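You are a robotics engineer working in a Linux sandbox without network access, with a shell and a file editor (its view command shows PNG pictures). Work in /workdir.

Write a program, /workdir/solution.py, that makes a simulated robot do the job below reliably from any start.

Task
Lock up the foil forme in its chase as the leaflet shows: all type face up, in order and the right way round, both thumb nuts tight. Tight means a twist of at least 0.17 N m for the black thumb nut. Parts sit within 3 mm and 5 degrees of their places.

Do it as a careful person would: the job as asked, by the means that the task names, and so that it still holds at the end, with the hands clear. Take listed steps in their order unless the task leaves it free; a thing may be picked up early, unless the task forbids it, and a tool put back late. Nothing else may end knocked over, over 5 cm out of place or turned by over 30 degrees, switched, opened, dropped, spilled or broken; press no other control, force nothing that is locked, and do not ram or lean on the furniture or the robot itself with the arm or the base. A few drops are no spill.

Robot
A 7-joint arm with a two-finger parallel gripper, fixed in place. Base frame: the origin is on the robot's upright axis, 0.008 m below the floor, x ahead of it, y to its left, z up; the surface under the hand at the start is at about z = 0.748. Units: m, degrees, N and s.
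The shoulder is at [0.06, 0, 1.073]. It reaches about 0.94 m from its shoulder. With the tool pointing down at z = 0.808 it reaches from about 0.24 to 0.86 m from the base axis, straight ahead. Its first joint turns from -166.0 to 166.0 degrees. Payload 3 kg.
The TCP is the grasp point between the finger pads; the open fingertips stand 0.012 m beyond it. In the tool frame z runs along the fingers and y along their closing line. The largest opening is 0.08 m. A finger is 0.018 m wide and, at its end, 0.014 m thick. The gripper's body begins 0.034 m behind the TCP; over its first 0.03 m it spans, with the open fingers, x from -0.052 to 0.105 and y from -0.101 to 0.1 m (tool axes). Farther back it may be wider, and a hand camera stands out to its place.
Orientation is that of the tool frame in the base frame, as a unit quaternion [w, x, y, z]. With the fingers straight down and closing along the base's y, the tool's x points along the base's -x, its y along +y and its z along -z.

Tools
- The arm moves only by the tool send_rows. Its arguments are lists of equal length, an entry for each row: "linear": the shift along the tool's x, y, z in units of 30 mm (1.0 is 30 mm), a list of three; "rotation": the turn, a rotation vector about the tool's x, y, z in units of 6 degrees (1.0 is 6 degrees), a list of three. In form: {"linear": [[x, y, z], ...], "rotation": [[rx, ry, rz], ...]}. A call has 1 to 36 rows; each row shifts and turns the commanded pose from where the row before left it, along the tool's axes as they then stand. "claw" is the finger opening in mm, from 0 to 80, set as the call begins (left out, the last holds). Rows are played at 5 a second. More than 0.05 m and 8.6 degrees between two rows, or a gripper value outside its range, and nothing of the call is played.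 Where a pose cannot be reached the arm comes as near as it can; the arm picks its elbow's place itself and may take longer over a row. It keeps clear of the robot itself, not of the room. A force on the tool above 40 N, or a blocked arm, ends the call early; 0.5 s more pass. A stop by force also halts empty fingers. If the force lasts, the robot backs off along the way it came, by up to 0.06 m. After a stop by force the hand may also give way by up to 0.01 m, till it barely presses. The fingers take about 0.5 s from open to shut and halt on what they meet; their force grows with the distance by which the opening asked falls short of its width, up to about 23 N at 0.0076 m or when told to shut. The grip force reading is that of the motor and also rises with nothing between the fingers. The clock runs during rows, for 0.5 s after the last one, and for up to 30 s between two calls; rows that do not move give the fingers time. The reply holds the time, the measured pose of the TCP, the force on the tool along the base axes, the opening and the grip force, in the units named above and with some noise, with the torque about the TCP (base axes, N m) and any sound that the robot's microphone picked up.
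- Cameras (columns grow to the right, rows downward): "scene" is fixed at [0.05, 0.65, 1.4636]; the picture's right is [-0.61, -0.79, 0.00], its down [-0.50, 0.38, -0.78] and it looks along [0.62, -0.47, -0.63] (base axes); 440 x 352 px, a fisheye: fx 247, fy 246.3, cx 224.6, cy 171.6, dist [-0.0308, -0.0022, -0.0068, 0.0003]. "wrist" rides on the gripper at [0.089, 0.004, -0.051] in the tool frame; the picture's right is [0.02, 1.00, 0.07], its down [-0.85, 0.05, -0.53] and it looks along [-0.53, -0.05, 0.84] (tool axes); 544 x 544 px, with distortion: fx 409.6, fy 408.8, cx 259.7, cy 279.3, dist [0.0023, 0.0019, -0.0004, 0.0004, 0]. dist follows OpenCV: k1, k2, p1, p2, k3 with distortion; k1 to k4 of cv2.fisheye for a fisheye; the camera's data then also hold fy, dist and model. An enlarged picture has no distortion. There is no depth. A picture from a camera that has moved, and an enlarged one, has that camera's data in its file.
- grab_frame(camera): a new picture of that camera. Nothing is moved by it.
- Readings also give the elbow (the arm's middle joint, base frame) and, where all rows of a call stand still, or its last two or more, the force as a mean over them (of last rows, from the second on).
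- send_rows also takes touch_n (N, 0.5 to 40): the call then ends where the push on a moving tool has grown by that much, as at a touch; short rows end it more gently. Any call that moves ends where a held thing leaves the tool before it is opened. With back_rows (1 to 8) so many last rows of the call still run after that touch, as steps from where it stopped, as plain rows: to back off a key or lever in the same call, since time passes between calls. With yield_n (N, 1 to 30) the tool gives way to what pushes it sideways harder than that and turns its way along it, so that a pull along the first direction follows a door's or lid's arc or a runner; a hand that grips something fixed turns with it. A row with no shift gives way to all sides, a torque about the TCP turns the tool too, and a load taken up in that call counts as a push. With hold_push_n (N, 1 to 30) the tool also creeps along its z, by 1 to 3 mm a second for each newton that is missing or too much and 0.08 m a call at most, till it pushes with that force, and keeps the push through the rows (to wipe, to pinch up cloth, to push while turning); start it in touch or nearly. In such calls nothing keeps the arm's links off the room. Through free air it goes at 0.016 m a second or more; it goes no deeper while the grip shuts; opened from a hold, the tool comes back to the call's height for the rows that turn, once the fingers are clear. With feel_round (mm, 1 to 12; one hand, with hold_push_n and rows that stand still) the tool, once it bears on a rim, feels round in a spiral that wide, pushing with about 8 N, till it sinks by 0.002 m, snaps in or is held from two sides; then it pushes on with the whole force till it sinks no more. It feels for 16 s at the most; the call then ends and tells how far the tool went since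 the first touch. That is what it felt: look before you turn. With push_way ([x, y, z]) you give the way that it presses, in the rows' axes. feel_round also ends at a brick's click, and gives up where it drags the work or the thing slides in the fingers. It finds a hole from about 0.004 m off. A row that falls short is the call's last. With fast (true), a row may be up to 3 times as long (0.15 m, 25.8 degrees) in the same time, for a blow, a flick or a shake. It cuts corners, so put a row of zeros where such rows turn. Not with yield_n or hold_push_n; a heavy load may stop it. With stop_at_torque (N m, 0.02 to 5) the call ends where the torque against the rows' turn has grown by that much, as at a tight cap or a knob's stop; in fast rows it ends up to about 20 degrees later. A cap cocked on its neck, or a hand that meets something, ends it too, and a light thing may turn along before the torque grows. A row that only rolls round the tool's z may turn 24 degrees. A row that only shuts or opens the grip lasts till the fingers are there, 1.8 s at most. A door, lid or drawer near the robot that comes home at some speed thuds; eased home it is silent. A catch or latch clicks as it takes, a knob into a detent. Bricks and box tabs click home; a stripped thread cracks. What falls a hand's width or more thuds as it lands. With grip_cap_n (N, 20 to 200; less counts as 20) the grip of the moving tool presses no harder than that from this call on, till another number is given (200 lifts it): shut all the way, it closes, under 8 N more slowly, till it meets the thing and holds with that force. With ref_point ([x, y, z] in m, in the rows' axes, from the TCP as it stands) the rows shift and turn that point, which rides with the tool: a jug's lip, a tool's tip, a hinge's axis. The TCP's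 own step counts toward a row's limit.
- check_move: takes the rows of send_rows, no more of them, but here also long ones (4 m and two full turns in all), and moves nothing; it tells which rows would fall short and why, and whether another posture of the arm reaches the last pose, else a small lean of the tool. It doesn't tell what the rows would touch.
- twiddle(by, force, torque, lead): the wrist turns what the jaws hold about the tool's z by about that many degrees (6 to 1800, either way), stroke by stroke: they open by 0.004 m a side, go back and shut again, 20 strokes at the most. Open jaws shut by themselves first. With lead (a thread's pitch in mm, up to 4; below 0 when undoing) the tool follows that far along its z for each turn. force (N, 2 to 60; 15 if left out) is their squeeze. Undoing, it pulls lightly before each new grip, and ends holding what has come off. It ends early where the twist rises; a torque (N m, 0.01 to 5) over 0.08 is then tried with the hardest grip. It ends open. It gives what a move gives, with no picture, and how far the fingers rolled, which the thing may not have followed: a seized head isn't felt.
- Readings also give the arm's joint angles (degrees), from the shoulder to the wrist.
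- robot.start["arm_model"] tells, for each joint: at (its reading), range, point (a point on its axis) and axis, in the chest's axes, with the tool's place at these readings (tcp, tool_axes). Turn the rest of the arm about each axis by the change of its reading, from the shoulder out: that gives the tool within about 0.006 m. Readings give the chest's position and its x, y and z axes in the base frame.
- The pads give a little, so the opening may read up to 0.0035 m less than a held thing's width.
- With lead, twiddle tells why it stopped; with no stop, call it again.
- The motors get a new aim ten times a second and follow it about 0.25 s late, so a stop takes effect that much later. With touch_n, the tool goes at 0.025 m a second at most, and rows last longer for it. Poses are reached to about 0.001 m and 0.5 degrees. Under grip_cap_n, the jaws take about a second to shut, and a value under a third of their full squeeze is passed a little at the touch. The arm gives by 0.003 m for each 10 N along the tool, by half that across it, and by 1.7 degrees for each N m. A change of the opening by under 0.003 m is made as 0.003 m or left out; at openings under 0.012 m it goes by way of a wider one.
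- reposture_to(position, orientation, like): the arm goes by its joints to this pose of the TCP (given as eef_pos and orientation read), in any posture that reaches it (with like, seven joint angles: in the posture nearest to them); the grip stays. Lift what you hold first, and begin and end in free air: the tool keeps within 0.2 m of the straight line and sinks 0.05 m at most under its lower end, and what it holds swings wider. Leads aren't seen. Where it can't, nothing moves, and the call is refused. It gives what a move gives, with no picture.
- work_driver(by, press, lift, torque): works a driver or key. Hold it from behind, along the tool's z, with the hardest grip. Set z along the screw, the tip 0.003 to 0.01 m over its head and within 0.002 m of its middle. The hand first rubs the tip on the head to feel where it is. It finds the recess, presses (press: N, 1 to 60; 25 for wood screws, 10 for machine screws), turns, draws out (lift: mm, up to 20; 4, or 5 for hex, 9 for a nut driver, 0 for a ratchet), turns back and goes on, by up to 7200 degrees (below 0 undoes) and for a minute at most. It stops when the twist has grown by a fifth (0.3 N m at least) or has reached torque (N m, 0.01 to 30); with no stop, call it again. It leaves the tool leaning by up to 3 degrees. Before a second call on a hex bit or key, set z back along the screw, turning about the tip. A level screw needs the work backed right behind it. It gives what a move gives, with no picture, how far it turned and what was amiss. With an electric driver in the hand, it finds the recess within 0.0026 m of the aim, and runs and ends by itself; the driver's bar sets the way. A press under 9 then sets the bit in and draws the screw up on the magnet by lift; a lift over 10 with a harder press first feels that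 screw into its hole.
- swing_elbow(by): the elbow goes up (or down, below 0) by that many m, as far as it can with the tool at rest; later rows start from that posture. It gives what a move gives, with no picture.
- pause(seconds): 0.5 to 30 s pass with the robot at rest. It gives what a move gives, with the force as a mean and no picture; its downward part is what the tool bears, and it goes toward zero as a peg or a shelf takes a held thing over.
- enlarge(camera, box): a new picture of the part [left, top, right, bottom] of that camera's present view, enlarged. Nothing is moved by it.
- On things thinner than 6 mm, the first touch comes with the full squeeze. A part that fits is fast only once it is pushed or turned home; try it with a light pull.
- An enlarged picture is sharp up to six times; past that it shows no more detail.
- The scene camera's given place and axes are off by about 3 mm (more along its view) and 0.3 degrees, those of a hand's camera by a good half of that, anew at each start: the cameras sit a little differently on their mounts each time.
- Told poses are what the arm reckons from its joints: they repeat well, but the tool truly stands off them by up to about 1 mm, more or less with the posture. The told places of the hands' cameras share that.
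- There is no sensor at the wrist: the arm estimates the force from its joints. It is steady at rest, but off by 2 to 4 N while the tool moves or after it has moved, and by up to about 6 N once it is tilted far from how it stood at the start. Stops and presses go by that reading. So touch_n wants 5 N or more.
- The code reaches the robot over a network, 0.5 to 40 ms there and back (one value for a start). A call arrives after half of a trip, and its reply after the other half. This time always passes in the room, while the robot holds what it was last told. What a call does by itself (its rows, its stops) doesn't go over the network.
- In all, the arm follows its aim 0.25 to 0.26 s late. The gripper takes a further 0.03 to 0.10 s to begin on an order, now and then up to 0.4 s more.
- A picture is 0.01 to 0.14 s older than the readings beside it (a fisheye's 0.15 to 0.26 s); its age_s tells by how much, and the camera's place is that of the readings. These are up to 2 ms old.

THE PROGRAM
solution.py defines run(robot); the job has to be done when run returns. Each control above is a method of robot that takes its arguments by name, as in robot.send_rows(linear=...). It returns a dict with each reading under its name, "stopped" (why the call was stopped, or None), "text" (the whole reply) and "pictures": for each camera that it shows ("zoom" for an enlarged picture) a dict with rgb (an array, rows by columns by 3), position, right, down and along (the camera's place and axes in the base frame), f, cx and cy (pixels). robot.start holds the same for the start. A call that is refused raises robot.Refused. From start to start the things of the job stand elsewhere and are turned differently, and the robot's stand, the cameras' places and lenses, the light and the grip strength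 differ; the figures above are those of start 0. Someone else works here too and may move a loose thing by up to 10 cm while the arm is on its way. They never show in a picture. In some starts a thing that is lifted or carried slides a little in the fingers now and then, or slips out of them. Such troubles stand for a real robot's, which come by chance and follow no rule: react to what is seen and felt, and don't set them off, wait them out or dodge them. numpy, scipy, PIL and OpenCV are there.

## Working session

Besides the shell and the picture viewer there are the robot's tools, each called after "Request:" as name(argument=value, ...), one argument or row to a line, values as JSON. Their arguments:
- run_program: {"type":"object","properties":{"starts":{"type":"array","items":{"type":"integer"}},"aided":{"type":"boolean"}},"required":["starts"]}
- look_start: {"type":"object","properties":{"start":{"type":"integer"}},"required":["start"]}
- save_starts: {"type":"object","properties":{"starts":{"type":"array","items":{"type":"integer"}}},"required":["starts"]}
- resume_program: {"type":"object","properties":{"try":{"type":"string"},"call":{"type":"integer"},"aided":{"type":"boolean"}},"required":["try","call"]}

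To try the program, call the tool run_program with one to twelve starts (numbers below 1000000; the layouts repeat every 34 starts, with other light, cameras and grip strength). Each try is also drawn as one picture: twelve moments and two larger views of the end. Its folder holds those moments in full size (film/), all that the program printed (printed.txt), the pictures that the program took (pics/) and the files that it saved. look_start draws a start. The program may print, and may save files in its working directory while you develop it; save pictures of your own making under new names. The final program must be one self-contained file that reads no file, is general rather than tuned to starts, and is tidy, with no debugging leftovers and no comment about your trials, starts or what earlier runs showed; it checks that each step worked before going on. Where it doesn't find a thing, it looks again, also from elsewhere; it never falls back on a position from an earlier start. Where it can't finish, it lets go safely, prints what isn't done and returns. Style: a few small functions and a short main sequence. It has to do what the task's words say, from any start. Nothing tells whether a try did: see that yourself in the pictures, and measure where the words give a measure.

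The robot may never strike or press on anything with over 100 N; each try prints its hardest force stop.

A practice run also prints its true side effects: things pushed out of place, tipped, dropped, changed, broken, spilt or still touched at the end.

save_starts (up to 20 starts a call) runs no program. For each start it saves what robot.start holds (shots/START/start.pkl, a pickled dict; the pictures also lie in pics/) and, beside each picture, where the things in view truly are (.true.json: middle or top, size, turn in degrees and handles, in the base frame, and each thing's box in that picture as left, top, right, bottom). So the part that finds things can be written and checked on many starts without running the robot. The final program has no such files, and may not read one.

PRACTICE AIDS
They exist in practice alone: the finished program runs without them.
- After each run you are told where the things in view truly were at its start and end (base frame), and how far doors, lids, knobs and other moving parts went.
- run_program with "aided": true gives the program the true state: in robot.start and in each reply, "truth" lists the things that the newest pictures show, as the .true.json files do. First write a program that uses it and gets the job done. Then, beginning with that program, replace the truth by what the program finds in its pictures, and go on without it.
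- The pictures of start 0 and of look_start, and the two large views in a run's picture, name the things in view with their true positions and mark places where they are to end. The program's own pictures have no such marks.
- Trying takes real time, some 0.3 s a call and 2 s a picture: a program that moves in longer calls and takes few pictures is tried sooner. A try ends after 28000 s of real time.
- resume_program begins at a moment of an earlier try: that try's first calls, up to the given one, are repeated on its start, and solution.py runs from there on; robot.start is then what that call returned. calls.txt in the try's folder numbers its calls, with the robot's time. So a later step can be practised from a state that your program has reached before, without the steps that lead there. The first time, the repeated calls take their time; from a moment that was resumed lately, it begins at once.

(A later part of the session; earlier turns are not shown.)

```bash
cd /workdir && cat src/f_handle.py
```

```text
# ---------------------------------------------------------------- planning grips

# A brass rule swings in the fingers when it is held farther from its middle than this (mm).
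LEVER = 40


def grip_width(part, grip):
    return min(np.abs(grip.rot[:, 1]) @ part.size, part.size.max() if part.kind == "nut" else 1.0)


def grip_height(height, rot, tip):
    """How far over its underside a part is held, so that the fingertips stay at least tip above that."""
    return max(height - 0.014, tip + np.abs(rot[2]) @ [0.009, 0.0, FINGERTIP])


def clear_of(part, poses):
    """Of the hand poses in a part's frame, those in which only the fingers can touch it."""
    skin = part.local(part.skin())
    return [pose for pose in poses if hand_clearance(skin, pose, WIDEST) > -2 * MM]


def grips(part, turns, offsets=(0,), tilts=(0,), tip=None):
    """Hand poses in a part's frame: turned about it, offset (mm) along it, and tilted about the closing line."""
    tip = tip or (7.5 if part.size[2] > 0.02 else 2.0) * MM
    poses = [Pose(np.array([offset * MM, 0.0, 0.0]), tool_down(angle, tilt))
             for tilt in tilts for offset in offsets for angle in turns if part.kind != "rule" or abs(offset) <= LEVER]
    return clear_of(part, [pose.shifted(grip_height(part.size[2], pose.rot, tip) * UP) for pose in poses])


def any_grips(part, tip=None):
    """All grips by which a part can be lifted, the surest first."""
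    tilts = (0, 15, -15, 30, -30, 42, -42)
    if part.size[0] > WIDEST:
        return grips(part, (0, 180), (0, 20, -20, 40, -40, 58, -58), tilts, tip)
    ends = grips(part, (0, 180), (20, -20), tilts, tip) if part.size[0] > 0.05 else []
    return grips(part, range(0, 360, 30 if part.kind == "nut" and part.face_up else 90), (0,), tilts, tip) + ends


def lifts(part):
    """The ways to move a part without turning it over: how it is held at the end, and the grips for that."""
    flat = part.fallen_flat()
    flat = flat.shifted(part.middle - flat.middle)
    for tip in (None, part.size[2] - 0.007):
        yield flat, any_grips(part, tip)
        if part.lean > 5.0:
            yield part, [part.inverse @ flat @ grip for grip in any_grips(part, tip)]


def tipped(part):
    """A rule as it comes to lean when a hand that is rolled to reach farther shuts on it."""
    pivot = Pose(part.world(0.015 * UP), part.rot)
    return [Pose(pivot.pos + 0.0001 * abs(angle) * UP, part.rot @ turn("x", angle)) @ (pivot.inverse @ part)
            for angle in (10, -10, 17, -17, 24, -24) if part.kind == "rule" and part.face_up and part.lean < 1.0]


def quarters(part):
    """How many quarter turns in the fingers it takes to get a part face up."""
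    if part.face_up:
        return 0
    return 1 if 0.0 < np.abs(np.cross(UP, part.lie[:, 2])) @ part.size < WIDEST else 2


def turnings(part):
    """The ways to turn a part a quarter nearer to face up; it may be left to drop the last bit by itself.

    A bar goes by way of standing on end, held near its middle so that it doesn't swing in the fingers.
    """
    flat, height = part.fallen_flat(), min(part.size[2], 0.1)
    for side in range(0, 360, 90):
        axis, length = np.cross(level(side), UP), np.abs(level(side)) @ part.size
        quarter = Rotation.from_rotvec(90 * axis, degrees=True).as_matrix().round()
        if quarters(part.lying(quarter @ part.lie)) < quarters(part) and np.abs(axis) @ part.size < WIDEST:
            angle = 90.0 - (max(length, height) < 0.04) * min(0.55 * heading((length, height)), 0.9 / height, 28.0)
            tilts = sorted(range(12, 79, 6), key=lambda tilt: abs(tilt - angle / 2))
            rots = [rot for tilt in tilts for rot in (tool_down(side, -tilt), tool_down(side + 180, tilt))]
            poses = [Pose((grip_height(min(length, 0.1), quarter @ rot, 0.002) - length / 2) * level(side)
                          + grip_height(height, rot, 0.002) * UP, rot) for rot in rots]
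            yield (replace(flat, rot=flat.rot @ Rotation.from_rotvec(angle * axis, degrees=True).as_matrix()),
                   clear_of(part, poses))


def twins(part):
    """The part in each turn in which it looks the same."""
    return [part.slid(0, 0, angle) for angle in range(0, 360, SYMMETRY[part.kind] if part.face_up else 360)]


def plan_pick(bench, obstacles, part, options):
    """Of the options (grip, spot to set the part down), the first with ample room, else the roomiest.

    Gives the part in the turn to take it in, the grip, the opening and the spot; None if no option has room.
    """
    best, most = None, 0.7 * MM
    for rank, (grip, spot) in enumerate(options):
        width = grip_width(part, grip)
        there = bench.room(obstacles, spot @ grip, width + 0.004)
        for twin, spare in itertools.product(twins(part), (0.012, 0.005)) if there > MM and width < 0.068 else []:
            room = min(bench.room(obstacles, twin @ grip, width + spare), spare / 4) - 1e-6 * rank
            if room > most:
                best, most = (twin, grip, width + spare, spot), room
    return best


def lies_free(bench, obstacles, spot, margin):
    """Whether a part at that spot would lie on the table and keep a margin to everything else."""
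    low = obstacles[obstacles[:, 2] < bench.table + 0.05]
    return np.all(bench.area.find_simplex(spot.corners(-0.005)[:, :2]) >= 0) and spot.distance(low).min() > margin


def free_spots(bench, obstacles, part):
    """Spots in easy reach where a part, leaning as it does, can be set on the table; the nearest first."""
    base = bench.arm.shoulder * [1, 1, 0] + bench.table * UP
    nearest = 0.52 if part.fallen_flat().height > 0.1 else 0.44
    points = np.array([base + radius * level(bearing) for radius in np.arange(nearest, 0.77, 0.02)
                       for bearing in np.arange(-WIDEST_BEARING, WIDEST_BEARING, 1.2 / radius)])
    points = points[(bench.area.find_simplex(points[:, :2]) >= 0) & (bench.chase.distance(points) > 0)]
    points = points[np.linalg.norm(points - part.pos, axis=1).argsort()]
    around = KDTree(obstacles[obstacles[:, 2] < bench.table + 0.05, :2]).query(points[:, :2])[0]
    part = part.resting_on(np.zeros(3))
    flat = part.fallen_flat()
    for margin in (0.024, 0.008):
        for point, angle in itertools.product(points[around > margin + flat.size[:2].min() / 2], range(0, 360, 30)):
            there = Pose(point, turn("z", angle))
            if lies_free(bench, obstacles, there @ flat, margin):
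                yield there @ part


def usable(bench, obstacles, part, posed, options):
    """The grips that have room at a part, and keep the hand off the table when the part is set down as posed."""
    posed = posed.resting_on(np.zeros(3))
    return (grip for grip in options if hand_bottom(posed @ grip, grip_width(part, grip)) > MM
            and plan_pick(bench, obstacles, part, [(grip, part)]))


def possible(bench, obstacles, part, ways):
    return any(any(usable(bench, obstacles, part, *way)) for way in ways(part))


def plan_move(bench, obstacles, part, ways, good):
    """A plan to bring a part to a good spot in one of these ways; None if there is none."""
    for posed, options in ways(part):
        options = list(usable(bench, obstacles, part, posed, options))
        for rank, spot in enumerate(free_spots(bench, obstacles, posed) if options else []):
            if rank < 150 or rank % 11 == 0:
                fitting = [(grip, spot) for grip in options if bench.arm.wrist(spot @ grip)[1] > 0.37]
                if good(spot.fallen_flat()) and (plan := plan_pick(bench, obstacles, part, fitting)):
                    return plan
    return None


def presses(part, yaws, tilts):
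    """Poses in which the shut fingertips bear on the middle of a part's top."""
    middle = part.world(part.height * UP) + 0.01 * np.tan(np.radians(part.lean)) * UP
    return [Pose(middle, tool_down(yaw, tilt)).slid(-9 * np.sign(tilt), 0, 0, -FINGERTIP / MM)
            for tilt in tilts for yaw in yaws]


def plan_drag(bench, obstacles, part, good):
    """The press and the shift that draw a part to a good spot by the shortest free way; None if there is none.

    A rule is drawn lengthwise if that will do, since it may topple otherwise.
    """
    bearing = bench.arm.bearing(part.pos)
    poses = [pose for pose in presses(part, bearing + np.arange(0, 360, 15), (0, 15, -15, -30, -42))
             if bench.room(obstacles, pose, 0.0) > 2 * MM]
    low = obstacles[obstacles[:, 2] < bench.table + 0.04]

    def leeway(spot):
        return spot.distance(low[spot.local(low)[:, 2] > 0.003]).min(initial=1.0)

    def follows(pose, shift):
        stops = [pose.shifted(share * shift) for share in (0.25, 0.5, 0.75, 1.0)]
        return all(hand_clearance(obstacles, stop, 0.0) > 2 * MM and bench.arm.reaches(stop, -10.0) for stop in stops)

    ways = [-level(bearing + side) for side in sorted(range(-165, 181, 15), key=abs)]
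    ways += [level(part.yaw + side) for side in range(0, 360, 90)]
    margin, shifts = min(leeway(part) - MM, 3 * MM), []
    for distance in np.arange(0.01, 0.16, 0.01) if poses else []:
        ways = [way for way in ways if leeway(part.shifted(distance * way)) > margin]
        shifts += [distance * way for way in ways]
    for shift in sorted(shifts, key=lambda shift: part.kind == "rule" and abs(unit(shift) @ part.rot[:, 1]) > 0.2):
        spot = part.fallen_flat().resting_on(bench.ground(part.middle + shift))
        if lies_free(bench, obstacles, spot, margin) and good(spot) and good(spot.shifted(-0.008 * unit(shift))):
            if pose := next((pose for pose in poses if follows(pose, shift)), None):
                return pose, shift
    return None


# ---------------------------------------------------------------- handling parts

def holds(arm, width):
    return -0.0036 < arm.gap - width < 0.003


def pick(bench, part, grip, gap):
    """Takes a loose part and lifts it. A grip that turns out to be blocked is not tried again."""
    arm, ready = bench.arm, bench.ready(part)
    bench.blocked.append(pose := part @ grip)
    bench.travel(pose.slid(0, 0, 0, -100 if ready else -50))
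    bench.blocked.pop()
    bench.blocked.append(pose := bench.see(part) @ grip if ready else pose)
    arm.go(pose.slid(0, 0, 0, -35), claw=gap / MM)
    arm.go(pose, step=0.005, touch_n=9)
    bench.blocked.pop()
    arm.claw(0.0)
    if not (holds(arm, grip_width(part, grip)) or part.lean > 5.0 and arm.gap > SHUT):
        arm.claw(gap)
        arm.go(pose.slid(0, 0, 0, -35), step=0.012)
        raise Trouble(f"the fingers missed the {part.kind}")
    bench.swap(part)
    bench.held = (part @ grip).inverse @ (part if ready else part.guessed)
    arm.go(pose.shifted(0.03 * UP), step=0.012, **({} if ready else {"touch_n": 14}))


def let_go(bench):
    arm = bench.arm
    arm.claw(arm.gap + 0.004)
    bench.held = None
    arm.go(arm.pose.slid(0, 0, 0, -35), step=0.012)


def put_down(bench, spot):
    """Sets the held part on a free spot."""
    arm, pose, part = bench.arm, spot @ bench.held.inverse, spot.fallen_flat()
    bench.travel(pose.shifted(0.035 * UP))
    landed = arm.touch(pose, -UP, before=0.008, beyond=0.005) and arm.pose.pos[2] < pose.pos[2] + 0.007
    on_end = part.height > 0.05
    bench.loose.append(part if landed and arm.gap > SHUT and (bench.held.score or on_end) else part.guessed)
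    let_go(bench)


def drag(bench, pose, shift):
    """Presses the shut fingers on top of a part, where they touch it at that pose, and draws it along."""
    arm = bench.arm
    bench.travel(pose.shifted(0.04 * UP))
    arm.claw(0.0)
    if not arm.touch(pose, -UP, beyond=0.007) or arm.pose.pos[2] > pose.pos[2] + 0.006:
        raise Trouble("the part to be drawn along is not there")
    pressed = arm.pose.shifted(-0.003 * UP)
    arm.move(pressed, pressed.shifted(shift), step=0.004)
    arm.go(arm.pose.shifted(0.04 * UP), step=0.012)


def carry_over(bench, part, ways, good):
    """Brings a loose part to a good spot in one of these ways. False if none is open."""
    if plan := plan_move(bench, bench.obstacles(without=part), part, ways, good):
        pick(bench, *plan[:3])
        put_down(bench, plan[3])
    return bool(plan)


def shift_part(bench, part, good):
    """Lifts a loose part over to a good spot, or else draws it toward one. False if there is no way."""
    if any(carry_over(bench, posed, lifts, good) for posed in [part] + tipped(part)):
        return True
    obstacles = bench.obstacles(without=part)
    liftable = functools.partial(possible, bench, obstacles, ways=lifts)
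    plan = plan_drag(bench, obstacles, part, good) or not liftable(part) and plan_drag(bench, obstacles, part, liftable)
    if plan and bench.ready(part):
        pose, shift = plan
        bench.travel(pose.slid(0, 0, 0, -100))
        seen = bench.see(part)
        drag(bench, pose.shifted(seen.pos - part.pos), shift)
        bench.travel(pose.shifted(shift).slid(0, 0, 0, -100))
        bench.swap(part, bench.see(seen.shifted(shift), was=part))
    elif plan:
        drag(bench, *plan)
        bench.swap(part, part.shifted(plan[1]).guessed)
    return bool(plan)


def make_room(bench, part, good):
    """Moves a part that can't be taken as it lies to a good spot, or else the nearest part that may be in its way."""
    if shift_part(bench, part, good):
        return True
    front = part.shifted(-0.02 * level(bench.arm.bearing(part.pos)))
    near = {other: front.distance(other.skin()).min() for other in bench.loose if other is not part and other.score}
    return any(shift_part(bench, other, lambda spot: front.distance(spot.skin()).min() > 0.1)
               for other in sorted(near, key=near.get) if near[other] < 0.08)


def tidy_up(bench):
    """Gets every loose part face up on the table."""
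    for _ in range(16):
        part = min((part for part in bench.loose if not (part.score and bench.ready(part))),
                   key=lambda part: (part.score > 0, -part.middle[2]), default=None)
        if part is None:
            return
        obstacles = bench.obstacles(without=part)

        def good(spot):
            stood_up = spot.height > 0.1 > part.height
            return bench.ready(spot) or possible(bench, obstacles, spot, lifts if stood_up else turnings)

        if not part.score:
            if not (seen := bench.examine(part)):
                raise Trouble(f"the {part.kind} is not to be found")
            bench.swap(part, seen)
        elif not (carry_over(bench, part, turnings, good) or make_room(bench, part, good)):
            break
    raise Trouble(f"the {part.kind} can't be stood face up")


def push(bench, part, way, distance):
    """Pushes a part in the chase from behind, about that far, until it stops. Gives how far it went."""
    arm, obstacles = bench.arm, bench.obstacles()
    length, width = np.abs(way @ part.rot) @ part.size, np.abs(np.cross(UP, way) @ part.rot) @ part.size
    tip = (7.5 if part.kind in TYPE else 3.0) * MM
    options = []
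    for gap, angle, side in itertools.product((0.06, 0.0), (0, 90, 180, 270), (0, 3, -3, 6, -6)):
        if gap == 0.0 or width > WIDEST and angle % 180 == 0:
            behind = length / 2 + (0.014 if angle % 180 else 0.009)
            pose = Pose(part.pos - behind * way + side * MM * np.cross(UP, way) + (FINGERTIP + tip) * UP,
                        tool_down(heading(way) + angle))
            start, end = pose.shifted(-0.004 * way), pose.shifted(distance * way)
            if min(bench.room(obstacles, start, gap), bench.room(bench.tall, end, gap)) > MM:
                roll = abs(arm.wrist(pose)[0] - arm.wrist(arm.pose)[0])
                options.append((roll + 50 * abs(side) - 9000 * gap, len(options), gap, start, end))
    if not options:
        raise Trouble(f"there is no room to push the {part.kind}")
    _, _, gap, start, end = min(options)
    bench.travel(start.shifted(0.05 * UP))
    arm.go(start.shifted(0.03 * UP), claw=gap / MM)
    arm.go(start, step=0.005, touch_n=9)
    arm.touch(end, way)
    clear = arm.pose.shifted(-0.003 * way)
    arm.go(clear)
    arm.go(clear, clear.shifted(0.05 * UP), step=0.012)
    return np.clip((clear.pos - start.pos) @ way - 0.001, 0.0, max(distance, 0.0) + 0.5 * MM)
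```

```bash
cd /workdir && cat src/g_job.py
```

```text
# ---------------------------------------------------------------- the job

def in_chase(kind, x, y, yaw=0.0, z=0.0):
    return Thing(np.array([x, y, z]) * MM + FLOOR * UP, turn("z", yaw), kind, score=1.0)


# The leaflet's steps 2 to 9, in the chase's frame (mm; the head of the forme lies toward +y).
PLACES = [in_chase(*place) for place in (
    ("red", -27.5, 78.8), ("rule", -27.5, 63.8),
    ("peace", -81.7, 39.6), ("level", -45.6, 39.6), ("enter", -9.4, 39.6), ("exit", 26.7, 39.6),
    ("reglet", -27.5, 15.5),
    ("flower", -85.7, -5.7), ("seven", -60.6, -5.7), ("two", -38.5, -5.7), ("nought", -16.5, -5.7),
    ("two", 5.6, -5.7), ("flower", 30.7, -5.7),
    ("rule", -27.5, -27.0), ("green", -27.5, -45.0),
    ("green", 57.0, 15.8, 90),
    ("quoin", -27.2, -72.6), ("quoin", 84.6, 15.7, 90),
    ("nut", -27.2, -72.6, 0, 12), ("nut", 84.6, 15.7, 0, 12))]
LEFT, HEAD = np.array([-1.0, 0.0, 0.0]), np.array([0.0, 1.0, 0.0])
THREAD = 6 * MM
PITCH = 1 * MM
TIGHT = 0.2
ATTEMPTS = 12


def landings(place):
    """The grips with which a part can go into the chase, each with the spot where it lands."""
    if place.kind == "nut":
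        return [(grip, place) for grip in grips(place, range(0, 360, 30))]
    if place.kind == "quoin":
        return [(grip, place.slid(0, 0.3)) for grip in grips(place, (90, 270))]
    if place.kind == "green":
        # Beside the forme there is no room for a finger, so the grip lies beyond the forme's end.
        offset, spot = (42, place.slid(44, -2)) if place.yaw == 0 else (-58, place.slid(-28, -2))
        return [(grip, spot) for grip in grips(place, (0, 180), (offset,))]
    if place.kind in TYPE:
        return [(grip, place.slid(0.7, -23)) for grip in grips(place, (0, 180))]
    spots = [place.slid(0.7, -back) for back in (23, 19, 35, 50)]
    return [(grip, spot) for spot in spots if spot.pos[1] > STUDS[0, 1] + 0.02
            for grip in grips(place, (0, 180), (0, 18, -18, 36, -36, 54, -54))]


def fetch(bench, place):
    """Brings a part for a place over its landing spot, and gives that spot in the chase's frame."""
    options = [(grip, bench.chase @ spot) for grip, spot in landings(place)]
    for _ in range(8):
        parts = [part for part in bench.loose if part.kind == place.kind]
        if not parts:
            raise Trouble(f"no {place.kind} is to be seen")
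        for part in parts:
            if plan := plan_pick(bench, bench.obstacles(without=part), part, options):
                spot = bench.chase.inverse @ plan[3]
                pick(bench, *plan[:3])
                bench.travel((plan[3] @ plan[1]).shifted(0.033 * UP))
                bench.see_chase()
                return spot
        if not any(make_room(bench, part, functools.partial(plan_pick, bench, bench.obstacles(without=part), options=options))
                   for part in parts):
            break
    raise Trouble(f"there is no room to take the {place.kind}")


def lay_in(bench, spot):
    """Lowers the held part to the floor, clear of its left neighbour, moves it up to that and lets go."""
    arm, pose = bench.arm, bench.chase @ spot @ bench.held.inverse
    left = bench.chase.rot @ LEFT * (0.0 if spot.kind in ("green", "quoin") else 0.004)
    arm.go(pose.shifted(0.03 * UP - left))
    arm.touch(pose.shifted(-left), -UP)
    for _ in range(3):
        if spot.kind == "quoin" and arm.pose.pos[2] > pose.pos[2] + 0.007:
            arm.play([arm.pose] * 3, hold_push_n=8, feel_round=3)
    slid = arm.pose.pos[2] - pose.pos[2]
    if slid > 0.007 or not holds(arm, grip_width(bench.held, bench.held.inverse)):
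        raise Trouble(f"the {spot.kind} did not get down to the floor")
    if left.any():
        arm.move(pose.shifted((slid + 0.003) * UP - left), pose.shifted((slid + 0.003) * UP), step=0.005, touch_n=7)
        arm.touch(arm.pose.shifted(-0.003 * UP), -UP, before=0.003)
    bench.set.append(spot)
    let_go(bench)


def look_at_set(bench, index):
    """Takes a close look at a part in the chase."""
    arm, part = bench.arm, bench.set[index]
    poses = [bench.chase @ arm.viewpoint(part.top, part.rot @ tool_down(angle), 0.17)
             for angle in ((60, 90, 120, 240, 270, 300) if part.size[0] > WIDEST else (0, 90, 180, 270))]
    bench.travel(min(poses, key=lambda pose: (bench.room(bench.tall, pose, WIDEST) < 0.008,
                                              abs(arm.wrist(pose)[0] - arm.wrist(arm.pose)[0]))))
    bench.see_chase()
    bench.set[index] = bench.chase.inverse @ bench.see(bench.chase @ part)
    return bench.set[index]


def push_home(bench, index, way):
    part = replace(bench.set[index], rot=PLACES[index].rot)
    gone = push(bench, bench.chase @ part, bench.chase.rot @ way, (PLACES[index].pos - part.pos) @ way)
    bench.set[index] = part.shifted(gone * way)


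def slide_home(bench, index, way):
    part = bench.set[index]
    shift = way * ((PLACES[index].pos - part.pos) @ way)
    poses = presses(bench.chase @ part, (bench.chase @ part).yaw + np.array([90, 270, 0, 180]), (0,))
    drag(bench, max(poses, key=lambda pose: min(bench.room(bench.tall, end, 0.0) for end in (
        pose, pose.shifted(bench.chase.rot @ shift)))), bench.chase.rot @ shift)
    bench.set[index] = part.shifted(shift)


def sits(part, place, within, angle=4.0):
    turned = wrap(part.yaw - place.yaw, SYMMETRY[part.kind]) * (part.kind != "nut")
    return np.linalg.norm(part.pos - place.pos) < within and abs(turned) < angle


def seat(bench, index):
    """Closes a part up to its neighbours."""
    place = PLACES[index]
    along, inward = place.rot @ LEFT, place.rot @ HEAD
    for attempt in range(6):
        part = look_at_set(bench, index)
        short, slack = place.pos - part.pos, max(attempt - 2, 0) * 0.4 * MM
        if place.kind in BORES:
            break
        if place.kind == "green" and abs(short @ along) > 1.5 * MM + slack:
            slide_home(bench, index, along)
        elif short @ inward > 0.5 * MM + slack or abs(wrap(part.yaw - place.yaw)) > 2.5:
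            push_home(bench, index, inward)
        elif place.kind != "green" and short @ along > 1.1 * MM + slack:
            push_home(bench, index, along)
        else:
            break
    if not sits(part, place, 2.8 * MM):
        raise Trouble(f"the {place.kind} does not go home")


def free_stroke(bench, place):
    """The hand's pose at a nut from which it can roll farthest, and how far."""
    poses = [bench.chase @ place @ grip for grip in grips(place, range(0, 360, 10))]
    poses.sort(key=lambda pose: bench.arm.wrist(pose)[0])
    runs = itertools.groupby(poses, lambda pose: bench.room(bench.tall, pose, WIDEST) > 3 * MM)
    free = max((list(run) for clear, run in runs if clear), key=len, default=[])
    if len(free) < 4:
        raise Trouble("there is no room to turn the nut")
    steps = min(len(free) - 1, 15)
    return free[(len(free) - 1 - steps) // 2], 10.0 * steps


def start_nut(bench, place):
    """Sets the held nut on its stud and turns it until a light pull shows that the thread has taken."""
    arm = bench.arm
    pose, arc = free_stroke(bench, place)
    pose = pose.shifted(bench.chase.world(place.pos) + THREAD * UP - pose.world(bench.held.pos))
    bench.travel(pose.shifted(0.012 * UP))
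    if not arm.touch(pose, -UP):
        raise Trouble("the nut missed its stud")
    arm.go(arm.pose.slid(0, 0, 0, 1.5), arm.pose.slid(0, 0, arc, 1.5))
    if not arm.move(arm.pose.shifted(0.007 * UP), step=0.002, touch_n=7):
        raise Trouble("the thread did not take")
    arm.claw(arm.gap + 0.01)
    bench.held = None
    bench.set.append(place)


def tighten(bench, place):
    """Runs a nut down stroke by stroke till the fingers slip on it, and feels twice that it resists enough twist."""
    arm = bench.arm
    pose, arc = free_stroke(bench, place)
    pose, wide = pose.shifted(0.002 * UP), place.size[0] + 0.01
    arm.claw(wide)
    bench.travel(pose.shifted(0.02 * UP))
    arm.go(pose, step=0.005, touch_n=9)
    seated, tight = 360.0 * THREAD / PITCH, 0
    for turned in np.arange(0.0, 2 * seated, arc):
        arm.claw(0.0)
        gripped = holds(arm, place.size[0])
        if gripped and turned > seated:
            tight += arm.play([pose.slid(0, 0, angle) for angle in range(2, 26, 2)], stop_at_torque=TIGHT)
        if gripped:
            arm.move(pose.slid(0, 0, arc))
        arm.claw(wide)
        if tight == 2 or not gripped:
            break
        arm.go(pose)
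    if tight < 2:
        raise Trouble("the nut does not get tight")


def empty_hand(bench):
    """Sets down what the hand still holds, or notes where it was lost."""
    if not (bench and bench.held):
        return
    arm, obstacles = bench.arm, bench.obstacles()
    part = arm.pose @ bench.held
    arm.claw(0.0)
    if arm.gap < SHUT:
        bench.held = None
        bench.loose.append(part.fallen_flat().resting_on(bench.ground(part.middle)).guessed)
        return
    for posed in (replace(part, rot=turn("z", part.yaw)), part):
        for spot in free_spots(bench, obstacles, posed):
            if bench.room(obstacles, spot @ bench.held.inverse, arm.gap + 0.004) > 0.004:
                return put_down(bench, spot)
    raise Trouble(f"there is nowhere to lay the {part.kind}")


def misplaced(bench, within):
    """The set parts, by number and last first, that a look from above doesn't show in their places.

    Low bars show too little from there: they count as in place once their neighbours hem them in.
    """
    bench.seek_chase()
    wrong = []
    for index, place in enumerate(PLACES[:len(bench.set)]):
        with contextlib.suppress(Trouble):
            if (index < len(bench.set) - 2 if place.kind in ("red", "reglet", "green")
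                    else sits(bench.chase.inverse @ bench.see(bench.chase @ bench.set[index]), place, within)):
                continue
        wrong.insert(0, index)
    return wrong


def close_up(bench):
    """Seats again whatever has shifted in the chase."""
    for index in misplaced(bench, 2 * MM):
        with contextlib.suppress(Trouble):
            seat(bench, index)


def recover(bench, index, attempt):
    """Empties the hand, looks anew at where everything is, and stands up what has fallen.

    A part that was just laid in stays in the chase if it stands well there, except at every third attempt.
    """
    empty_hand(bench)
    bench.seek_chase()
    laid = len(bench.set) > index and PLACES[index].kind != "nut"
    if laid:
        bench.loose.append((bench.chase @ bench.set.pop()).guessed)
    bench.look_again(keen=attempt > 1)
    place = bench.chase @ PLACES[index]
    standing = [twin for part in bench.loose if part.kind == place.kind and part.face_up for twin in twins(part)
                if sits(twin, place, 0.05, 10.0) and twin.lean < 1.0 and abs(twin.pos[2] - place.pos[2]) < MM]
    if laid and standing and attempt % 3:
        bench.swap(standing[0])
        bench.set.append(bench.chase.inverse @ replace(standing[0], score=1.0))
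    tidy_up(bench)


def set_part(bench, index):
    """Fills one place of the leaflet; after any trouble it looks again and has another go."""
    place = PLACES[index]
    for attempt in range(ATTEMPTS):
        try:
            if attempt:
                recover(bench, index, attempt)
            if attempt or place.kind == "quoin":
                close_up(bench)
            if len(bench.set) == index:
                (start_nut if place.kind == "nut" else lay_in)(bench, fetch(bench, place))
            if place.kind == "nut":
                tighten(bench, place)
            return seat(bench, index)
        except (Trouble, bench.arm.robot.Refused) as trouble:
            reason = trouble
    raise Trouble(f"{reason}; still to be set: {', '.join(place.kind for place in PLACES[index:])}")


def check_forme(bench):
    """Looks over the finished forme, and closely at any part that seems out of its place."""
    for index in misplaced(bench, 2.5 * MM):
        if not sits(look_at_set(bench, index), PLACES[index], 3 * MM, 5.0):
            raise Trouble(f"the {PLACES[index].kind} has left its place")


def run(robot):
    arm, bench = Arm(robot), None
    try:
        bench = Bench(arm)
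        for index in range(len(PLACES)):
            set_part(bench, index)
        check_forme(bench)
    except (Trouble, robot.Refused) as trouble:
        print(f"The forme is not locked up: {trouble}")
        with contextlib.suppress(Trouble, robot.Refused):
            empty_hand(bench)
    arm.move(arm.pose.shifted(max(1.0 - arm.pose.pos[2], 0.0) * UP))
```

```bash
cd /workdir && cat src/d_survey.py src/e_bench.py
```

```text
# ---------------------------------------------------------------- getting to know the bench

TABLE = 0.742
WIDEST_BEARING = 105.0
# The camera's distance from the robot, its height over the table and its pitch from straight down.
SURVEY_ARCS = ((0.42, 0.44, 15.0), (0.62, 0.42, 18.0))
OUTWARD_ARC = (0.47, 0.38, 52.0)


def look_round(arm, table, bearings, radius, height, pitch):
    """Pictures from along an arc around the robot."""
    for bearing in bearings:
        eye = arm.shoulder * [1, 1, 0] + radius * level(bearing) + (table + height) * UP
        if abs(bearing) < WIDEST_BEARING and arm.swing(arm.camera_pose(eye, bearing, pitch)):
            yield arm.look()


def middle_of(view, table):
    """The middle of the part of the table that a picture shows."""
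    along = view.axes[:, 2]
    return view.eye + along * (table - view.eye[2]) / along[2] + 0.08 * level(heading(along))


def find_chase(arm, table):
    """Sweeps the bench till the chase shows."""
    ahead = arm.bearing(arm.pose.pos)
    bearings = ahead - np.copysign(1, ahead - 20) * np.array([0, 25, 50, -25, -50, 75, 100, 125, -75])
    for arc in SURVEY_ARCS:
        for view in look_round(arm, table, bearings, *arc):
            grid, colours, seen = top_view(view, middle_of(view, table) + FLOOR * UP, 0.4, 4 * MM)
            image = telltale("chase", colours / np.median(colours))
            for _, point, angle in matches("chase", grid, image, seen, 4 * MM, 0.6):
                chase = Thing(point - FLOOR * UP, turn("z", angle), "chase")
                if view.sees(chase.corners()).mean() > 0.7:
                    chase = fit([view], chase, (6, 4, 2.5, 1.2), unknowns=4)
                    if chase.score > 0.55:
                        return chase
    raise Trouble("the chase is not to be seen")


def circle_chase(arm, chase):
    """Pictures of the chase from all sides."""
    views = []
    for side, pitch in ((0, 5), (-80, 25), (0, 40), (80, 25), (170, 15)):
        yaw = arm.bearing(chase.pos) + side
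        pose = arm.camera_pose(chase.pos - 0.3 * tool_down(yaw, pitch)[:, 2], yaw, pitch + 4)
        if arm.reaches(pose) and arm.swing(pose):
            views.append(arm.look())
    for height in (0.25, 0.13):
        arm.go(Pose(chase.pos + height * UP, tool_down(arm.bearing(chase.pos))))
        views.append(arm.look())
    return views


def head_up(views, chase):
    """Of the chase's two like turns, the one that has the studs where the pictures show them."""
    def stud_contrast(guess):
        spots = guess.world(STUDS - 5 * MM * UP)[:, None] + (np.indices((9, 9, 1)).reshape(3, -1).T - [4, 4, 0]) * 0.0015
        return np.mean([np.log(view.sample(view.project(spots)).mean(-1) + 20).std(1) for view in views])

    return max((chase, chase.slid(0, 0, 180)), key=stud_contrast)


def calibrate(arm, views, chase, table=None):
    """Finds the chase's pose together with the error of the camera's mount; table is its felt height."""
    for span in (6, 4, 2.5, 1.2, 1):
        marks = [edge_marks(view, chase, span * MM) for view in views]

        def misses(change):
            moved = chase.slid(*change[6:])
            for view in views:
                view.correct(change[:6] * MM)
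            felt = [] if table is None else np.repeat(0.5 * (moved.pos[2] - table) / MM, 50)
            return np.concatenate([miss(moved) * weight for miss, weight in marks] + [0.1 * change[:6], felt])

        start = np.r_[arm.camera_error / MM, np.zeros(4)]
        change = least_squares(misses, start, loss="cauchy", f_scale=max(0.4, span / 3)).x
        misses(change)
        arm.camera_error, chase = change[:6] * MM, chase.slid(*change[6:])
    return chase


def feel_table(arm, chase):
    """The table's height, from a touch on the floor of the chase."""
    floor = Pose(chase.pos + (FLOOR + FINGERTIP) * UP, arm.pose.rot)
    arm.claw(0.0)
    if not arm.touch(floor, -UP, before=0.008, beyond=0.01):
        raise Trouble("the floor of the chase is not where it seemed to be")
    table = arm.pose.pos[2] - FLOOR - FINGERTIP
    arm.go(floor.shifted(0.25 * UP))
    arm.claw(WIDEST)
    return table


def table_colour(views, chase):
    ring = chase.corners(0.02)[[0, 2, 6, 4]]
    ring = np.linspace(ring, np.roll(ring, 1, 0), 12).reshape(-1, 3)
    return np.median(np.vstack([view.sample(view.project(ring)[None])[0][view.sees(ring, [chase])]
                                for view in views]), 0)




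def agreed(finds, wanted):
    """The finds from several pictures that bear each other out, no more of a kind than are wanted."""
    votes = {thing: sum(other.score - 0.55 for other in finds
                        if other.kind == thing.kind and np.linalg.norm(other.pos - thing.pos) < 0.005)
             for thing in best_of(finds)}
    parts = []
    for thing in sorted(votes, key=votes.get, reverse=True):
        if votes[thing] > 0.27 and sum(part.kind == thing.kind for part in parts) < wanted.count(thing.kind):
            parts.append(thing)
    return parts


CARRY = 0.04


class Bench:
    """What is known of the bench. Set parts are kept in the chase's frame, a held part in the tool's."""

    def __init__(self, arm):
        self.arm = arm
        chase = find_chase(arm, TABLE)
        views = circle_chase(arm, chase)
        chase = head_up(views, calibrate(arm, views, chase))
        self.chase = calibrate(arm, views, chase, feel_table(arm, chase))
        self.table = self.chase.pos[2]
        self.white = table_colour(views, self.chase)
        self.loose, self.set, self.held, self.blocked, self.surveys = [], [], None, [], 0
        bearings = arm.bearing(self.chase.pos) + np.arange(50, -51, -10)
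        self.tall = tall_things(list(look_round(arm, self.table, bearings, *OUTWARD_ARC)), self.table)
        self.loose = self.survey()
        self.area = Delaunay(np.vstack([thing.corners()[:, :2] for thing in self.loose + [self.chase]]))

    def survey(self):
        """Looks over the whole bench for the loose parts, each time from other spots."""
        bearings = self.arm.bearing(self.chase.pos) + np.arange(-60, 61, 20) + wrap(7.0 * self.surveys, 20.0)
        wanted = [place.kind for place in PLACES[len(self.set):]]
        self.surveys += 1
        finds = []
        for arc, way in zip(SURVEY_ARCS + (OUTWARD_ARC,), (1, -1, 1)):
            if arc != OUTWARD_ARC or len(agreed(finds, wanted)) < len(wanted):
                for view in look_round(self.arm, self.table, bearings[::way], *arc):
                    finds += self.parts_in(view, sorted(set(wanted)))
        return agreed(finds, wanted)

    def look_again(self, keen):
        """Surveys anew, and examines every part that is not simply where it was."""
        found, doubtful = self.survey(), {part.kind for part in self.loose if not (part.score and self.ready(part))}
        astray = []
        for old in sorted(self.loose, key=lambda part: part.score):
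            if same := [part for part in found if part.kind == old.kind and old.score and self.ready(old)
                        and sits(part, old, 0.004)]:
                found.remove(same[0])
                self.swap(old, same[0])
            else:
                astray.append(old)
        self.loose = [part.guessed if part in astray else part for part in self.loose]
        for old in sorted(astray, key=lambda part: part.kind not in TYPE or part.kind in doubtful):
            hints = [part for part in found if part.kind == old.kind]
            hints = [part for part in hints if not any(same_spot(part, other) for other in self.loose if other.score)]
            if hints and old.kind in TYPE and old.kind not in doubtful:
                self.swap(old, hints[0])
            else:
                seen = filter(None, (self.examine(hint, keen) for hint in hints[:1] + [old]))
                self.swap(old, next(seen, (hints + [old])[0]))
        for part in found:
            count = sum(other.kind == part.kind for other in self.loose + self.set)
            if count < sum(place.kind == part.kind for place in PLACES):
                self.loose += [] if any(same_spot(part, other) for other in self.loose) else [part]

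    def swap(self, old, *new):
        """Takes the loose part at old's spot off the list, and puts others on."""
        self.loose.remove(min(self.loose, key=lambda part: np.linalg.norm(part.pos - old.pos) + (part.kind != old.kind)))
        self.loose += new

    def ready(self, part):
        """Whether a loose part stands face up on the table."""
        return part.face_up and part.lean < 1.0 and part.pos[2] < self.table + 0.003

    def ground(self, point):
        """The spot under a point, on the table or on the floor of the chase."""
        return np.r_[point[:2], self.table + FLOOR * (self.chase.distance(point) < 0)]

    def examine(self, hint, keen=False):
        """Finds out from all sides how a part near hint lies; None if it isn't there. Keen allows for dull metal."""
        known = [thing for thing in self.things() if thing.score]
        views = self.circle(hint.top, 0.28, 0.0)
        if len(views) < 3:
            return None
        hunt = Hunt(views, hint, self.table, known + [self.chase], self.white)
        part = max(hunt.best(), hunt.best(), key=lambda thing: thing.score)
        if part.score < (0.66 if keen and part.kind in BORES else 0.75):
            return None
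        if part.kind in FACES or part.kind == "quoin":
            part = with_face(self.circle(part.top, 0.22, 15.0, part.middle + 0.04 * LIES[:, 0]), part, known)
        elif np.allclose(part.size / MM, SIZES[part.kind]):
            part.lie = np.eye(3)
        part = part.on_lowest_side()
        propped = min(part.distance(thing.skin()).min() for thing in known + [self.chase]) < 0.003
        raised = np.abs(part.corners()[::2, 2] - self.ground(part.pos)[2] + MM).max() > 0.005
        if part.lean > 20.0 or part.pos[2] > self.table + 0.012 or propped and (part.lean > 5.0 or raised):
            return part.shifted(MM * UP)
        part = part.fallen_flat().resting_on(self.ground(part.middle))
        if part.kind not in TYPE or not part.face_up:
            return part
        finds = [thing for view in views for thing in detect(view, [part.kind], part.pos, 0.035, self.white)]
        return next(iter(agreed(finds, [part.kind])), None)

    def parts_in(self, view, kinds):
        """The loose parts that a picture shows on the table and on the floor of the chase."""
        parts = [thing for thing in detect(view, kinds, middle_of(view, self.table), 0.4, self.white)
                 if self.chase.distance(thing.pos) > 0 and np.linalg.norm((thing.pos - self.arm.shoulder)[:2]) < 1.02]
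        if view.sees(self.chase.corners()).mean() > 0.7:
            parts += [thing for thing in detect(view, kinds, self.chase.pos + FLOOR * UP, 0.16, self.white)
                      if self.chase.distance(thing.pos) < 0
                      and not any(same_spot(thing, self.chase @ part) for part in self.set)]
        return parts

    def things(self, without=None):
        things = [self.chase @ part for part in self.set] + self.loose
        return [thing for thing in things if without is None or np.linalg.norm(thing.pos - without.pos) > 0.008]

    def obstacles(self, without=None):
        return np.vstack([self.tall, self.chase.skin()] + [thing.skin() for thing in self.things(without)])

    def room(self, obstacles, pose, gap):
        """The hand's clearance at a pose; below zero where it can't go, or can't come and go."""
        arm, back = self.arm, pose.slid(0, 0, 0, -50)
        if not arm.reaches(pose) or hand_bottom(pose, gap) < self.table + 0.5 * MM:
            return -1.0
        if any(np.abs(pose.pos - old.pos).max() < 0.004 and np.abs(pose.rot - old.rot).max() < 0.1 for old in self.blocked):
            return -1.0
        if pose.rot[2, 2] > -0.96:
            way = (back, back.shifted(0.04 * UP), pose.shifted(0.04 * UP))
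            inward = pose.rot[:, 2] @ level(arm.bearing(pose.pos)) < -0.5
            if inward or not all(arm.reaches(near, 0.0) and hand_clearance(self.tall, near, gap) > 0 for near in way):
                return -1.0
        return hand_clearance(obstacles, pose, gap)

    def passes(self, obstacles, pose):
        """Whether the hand and its load are high enough at a pose, and keep off these obstacles."""
        if self.held:
            load = (pose @ self.held).on_lowest_side()
            lowest = load.corners()[:, 2].min()
            if lowest < self.table + CARRY or np.any(load.distance(obstacles[obstacles[:, 2] > lowest - 0.008]) < 0.008):
                return False
        return (hand_bottom(pose, self.arm.gap) > self.table + CARRY
                and hand_clearance(obstacles, pose, self.arm.gap) > 0.008)

    def travel(self, goal):
        """Goes up, across and down to a pose, as low as is safe; a tilted hand goes upright if it has to."""
        arm, obstacles = self.arm, self.obstacles()
        obstacles = obstacles[obstacles[:, 2] > self.table + CARRY - 0.008]
        if self.held and arm.gap < SHUT:
            raise Trouble(f"the {self.held.kind} has slipped out")
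        arm.lift_elbow(self.table + 0.3)
        upright = not all(arm.reaches(pose, 0.0) for pose in arm.line(arm.pose, goal, 0.02)[2:-3])
        for height in self.table + np.array([0.055, 0.061, 0.075, 0.1, 0.14, 0.18, 0.22, 0.28, 0.36]):
            route = [pose.shifted(max(height - pose.pos[2], 0.0) * UP) for pose in (arm.pose, goal)]
            route[1:1] = [arm.upright(pose) for pose in route if upright]
            if all(self.passes(obstacles, pose) for leg in zip(route, route[1:]) for pose in arm.line(*leg, 0.02)):
                break
        arm.go(*route, goal)

    def see_chase(self):
        """Brings the chase's pose up to date, if enough of its frame shows from where the hand is."""
        view, others = self.arm.look(), self.things() + [self.arm.pose @ part for part in [self.held] if part]
        if view.sees(self.chase.world(outline(self.chase, view.eye)[0]), others).sum() < 60:
            return
        chase = max((fit([view], self.chase, spans, others) for spans in ((1.5, 0.8), (3, 1.5, 0.8))),
                    key=lambda thing: thing.score)
        if chase.score < 0.5:
            raise Trouble("the chase is no longer where it was")
        if chase.score > 0.75:
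            self.chase = chase

    def seek_chase(self):
        """Looks at the chase from above, and searches for it if it has been moved."""
        arm = self.arm
        for attempt in range(2):
            self.travel(arm.viewpoint(self.chase.pos, tool_down(arm.bearing(self.chase.pos)), 0.33))
            arm.claw(WIDEST)
            chase = fit([arm.look()], self.chase, (6, 4, 2.5, 1.2), self.things())
            if chase.score > 0.7:
                self.chase = chase
                return
            found = find_chase(arm, self.table)
            found = found.shifted((self.table - found.pos[2]) * UP)
            self.chase = min(twins(found), key=lambda twin: abs(wrap(twin.yaw - self.chase.yaw)))
        raise Trouble("the chase is not to be seen")

    def see(self, part, was=None):
        """Takes a close look at a part from where the hand is; was is its entry in the lists, if that lies elsewhere."""
        view, others, fits = self.arm.look(part.corners(0.015)), self.things(without=was or part), []
        for y, x in itertools.product((0, 3.5, -3.5, 7, -7), (0, 3.5, -3.5)):
            fits.append(fit([view], part.slid(x, y), (3, 2, 1.2, 0.6), others))
            if fits[-1].score > 0.78:
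                break
        seen = max(fits, key=lambda thing: thing.score)
        if seen.score < 0.55:
            raise Trouble(f"the {part.kind} is not where it was thought to be")
        return seen

    def circle(self, target, distance, tilt, points=None):
        """Pictures of a spot from all sides that there is room on."""
        arm, obstacles, views = self.arm, self.obstacles(), []
        sides = np.arange(-100, 200, 58)[::1 if arm.wrist(arm.pose)[0] > -45.0 else -1]
        for yaw in arm.bearing(target) + sides:
            poses = [arm.viewpoint(target, tool_down(yaw, tilt + more), distance) for more in (0, -10, 10, -20, -30, -45)]
            poses = [pose for pose in poses if self.room(obstacles, pose, WIDEST) > 0.01 and arm.wrist(pose)[2] > 18.0]
            if poses:
                self.travel(poses[0])
                if arm.gap < 0.07:
                    arm.claw(WIDEST)
                views.append(arm.look(points))
        return views
```

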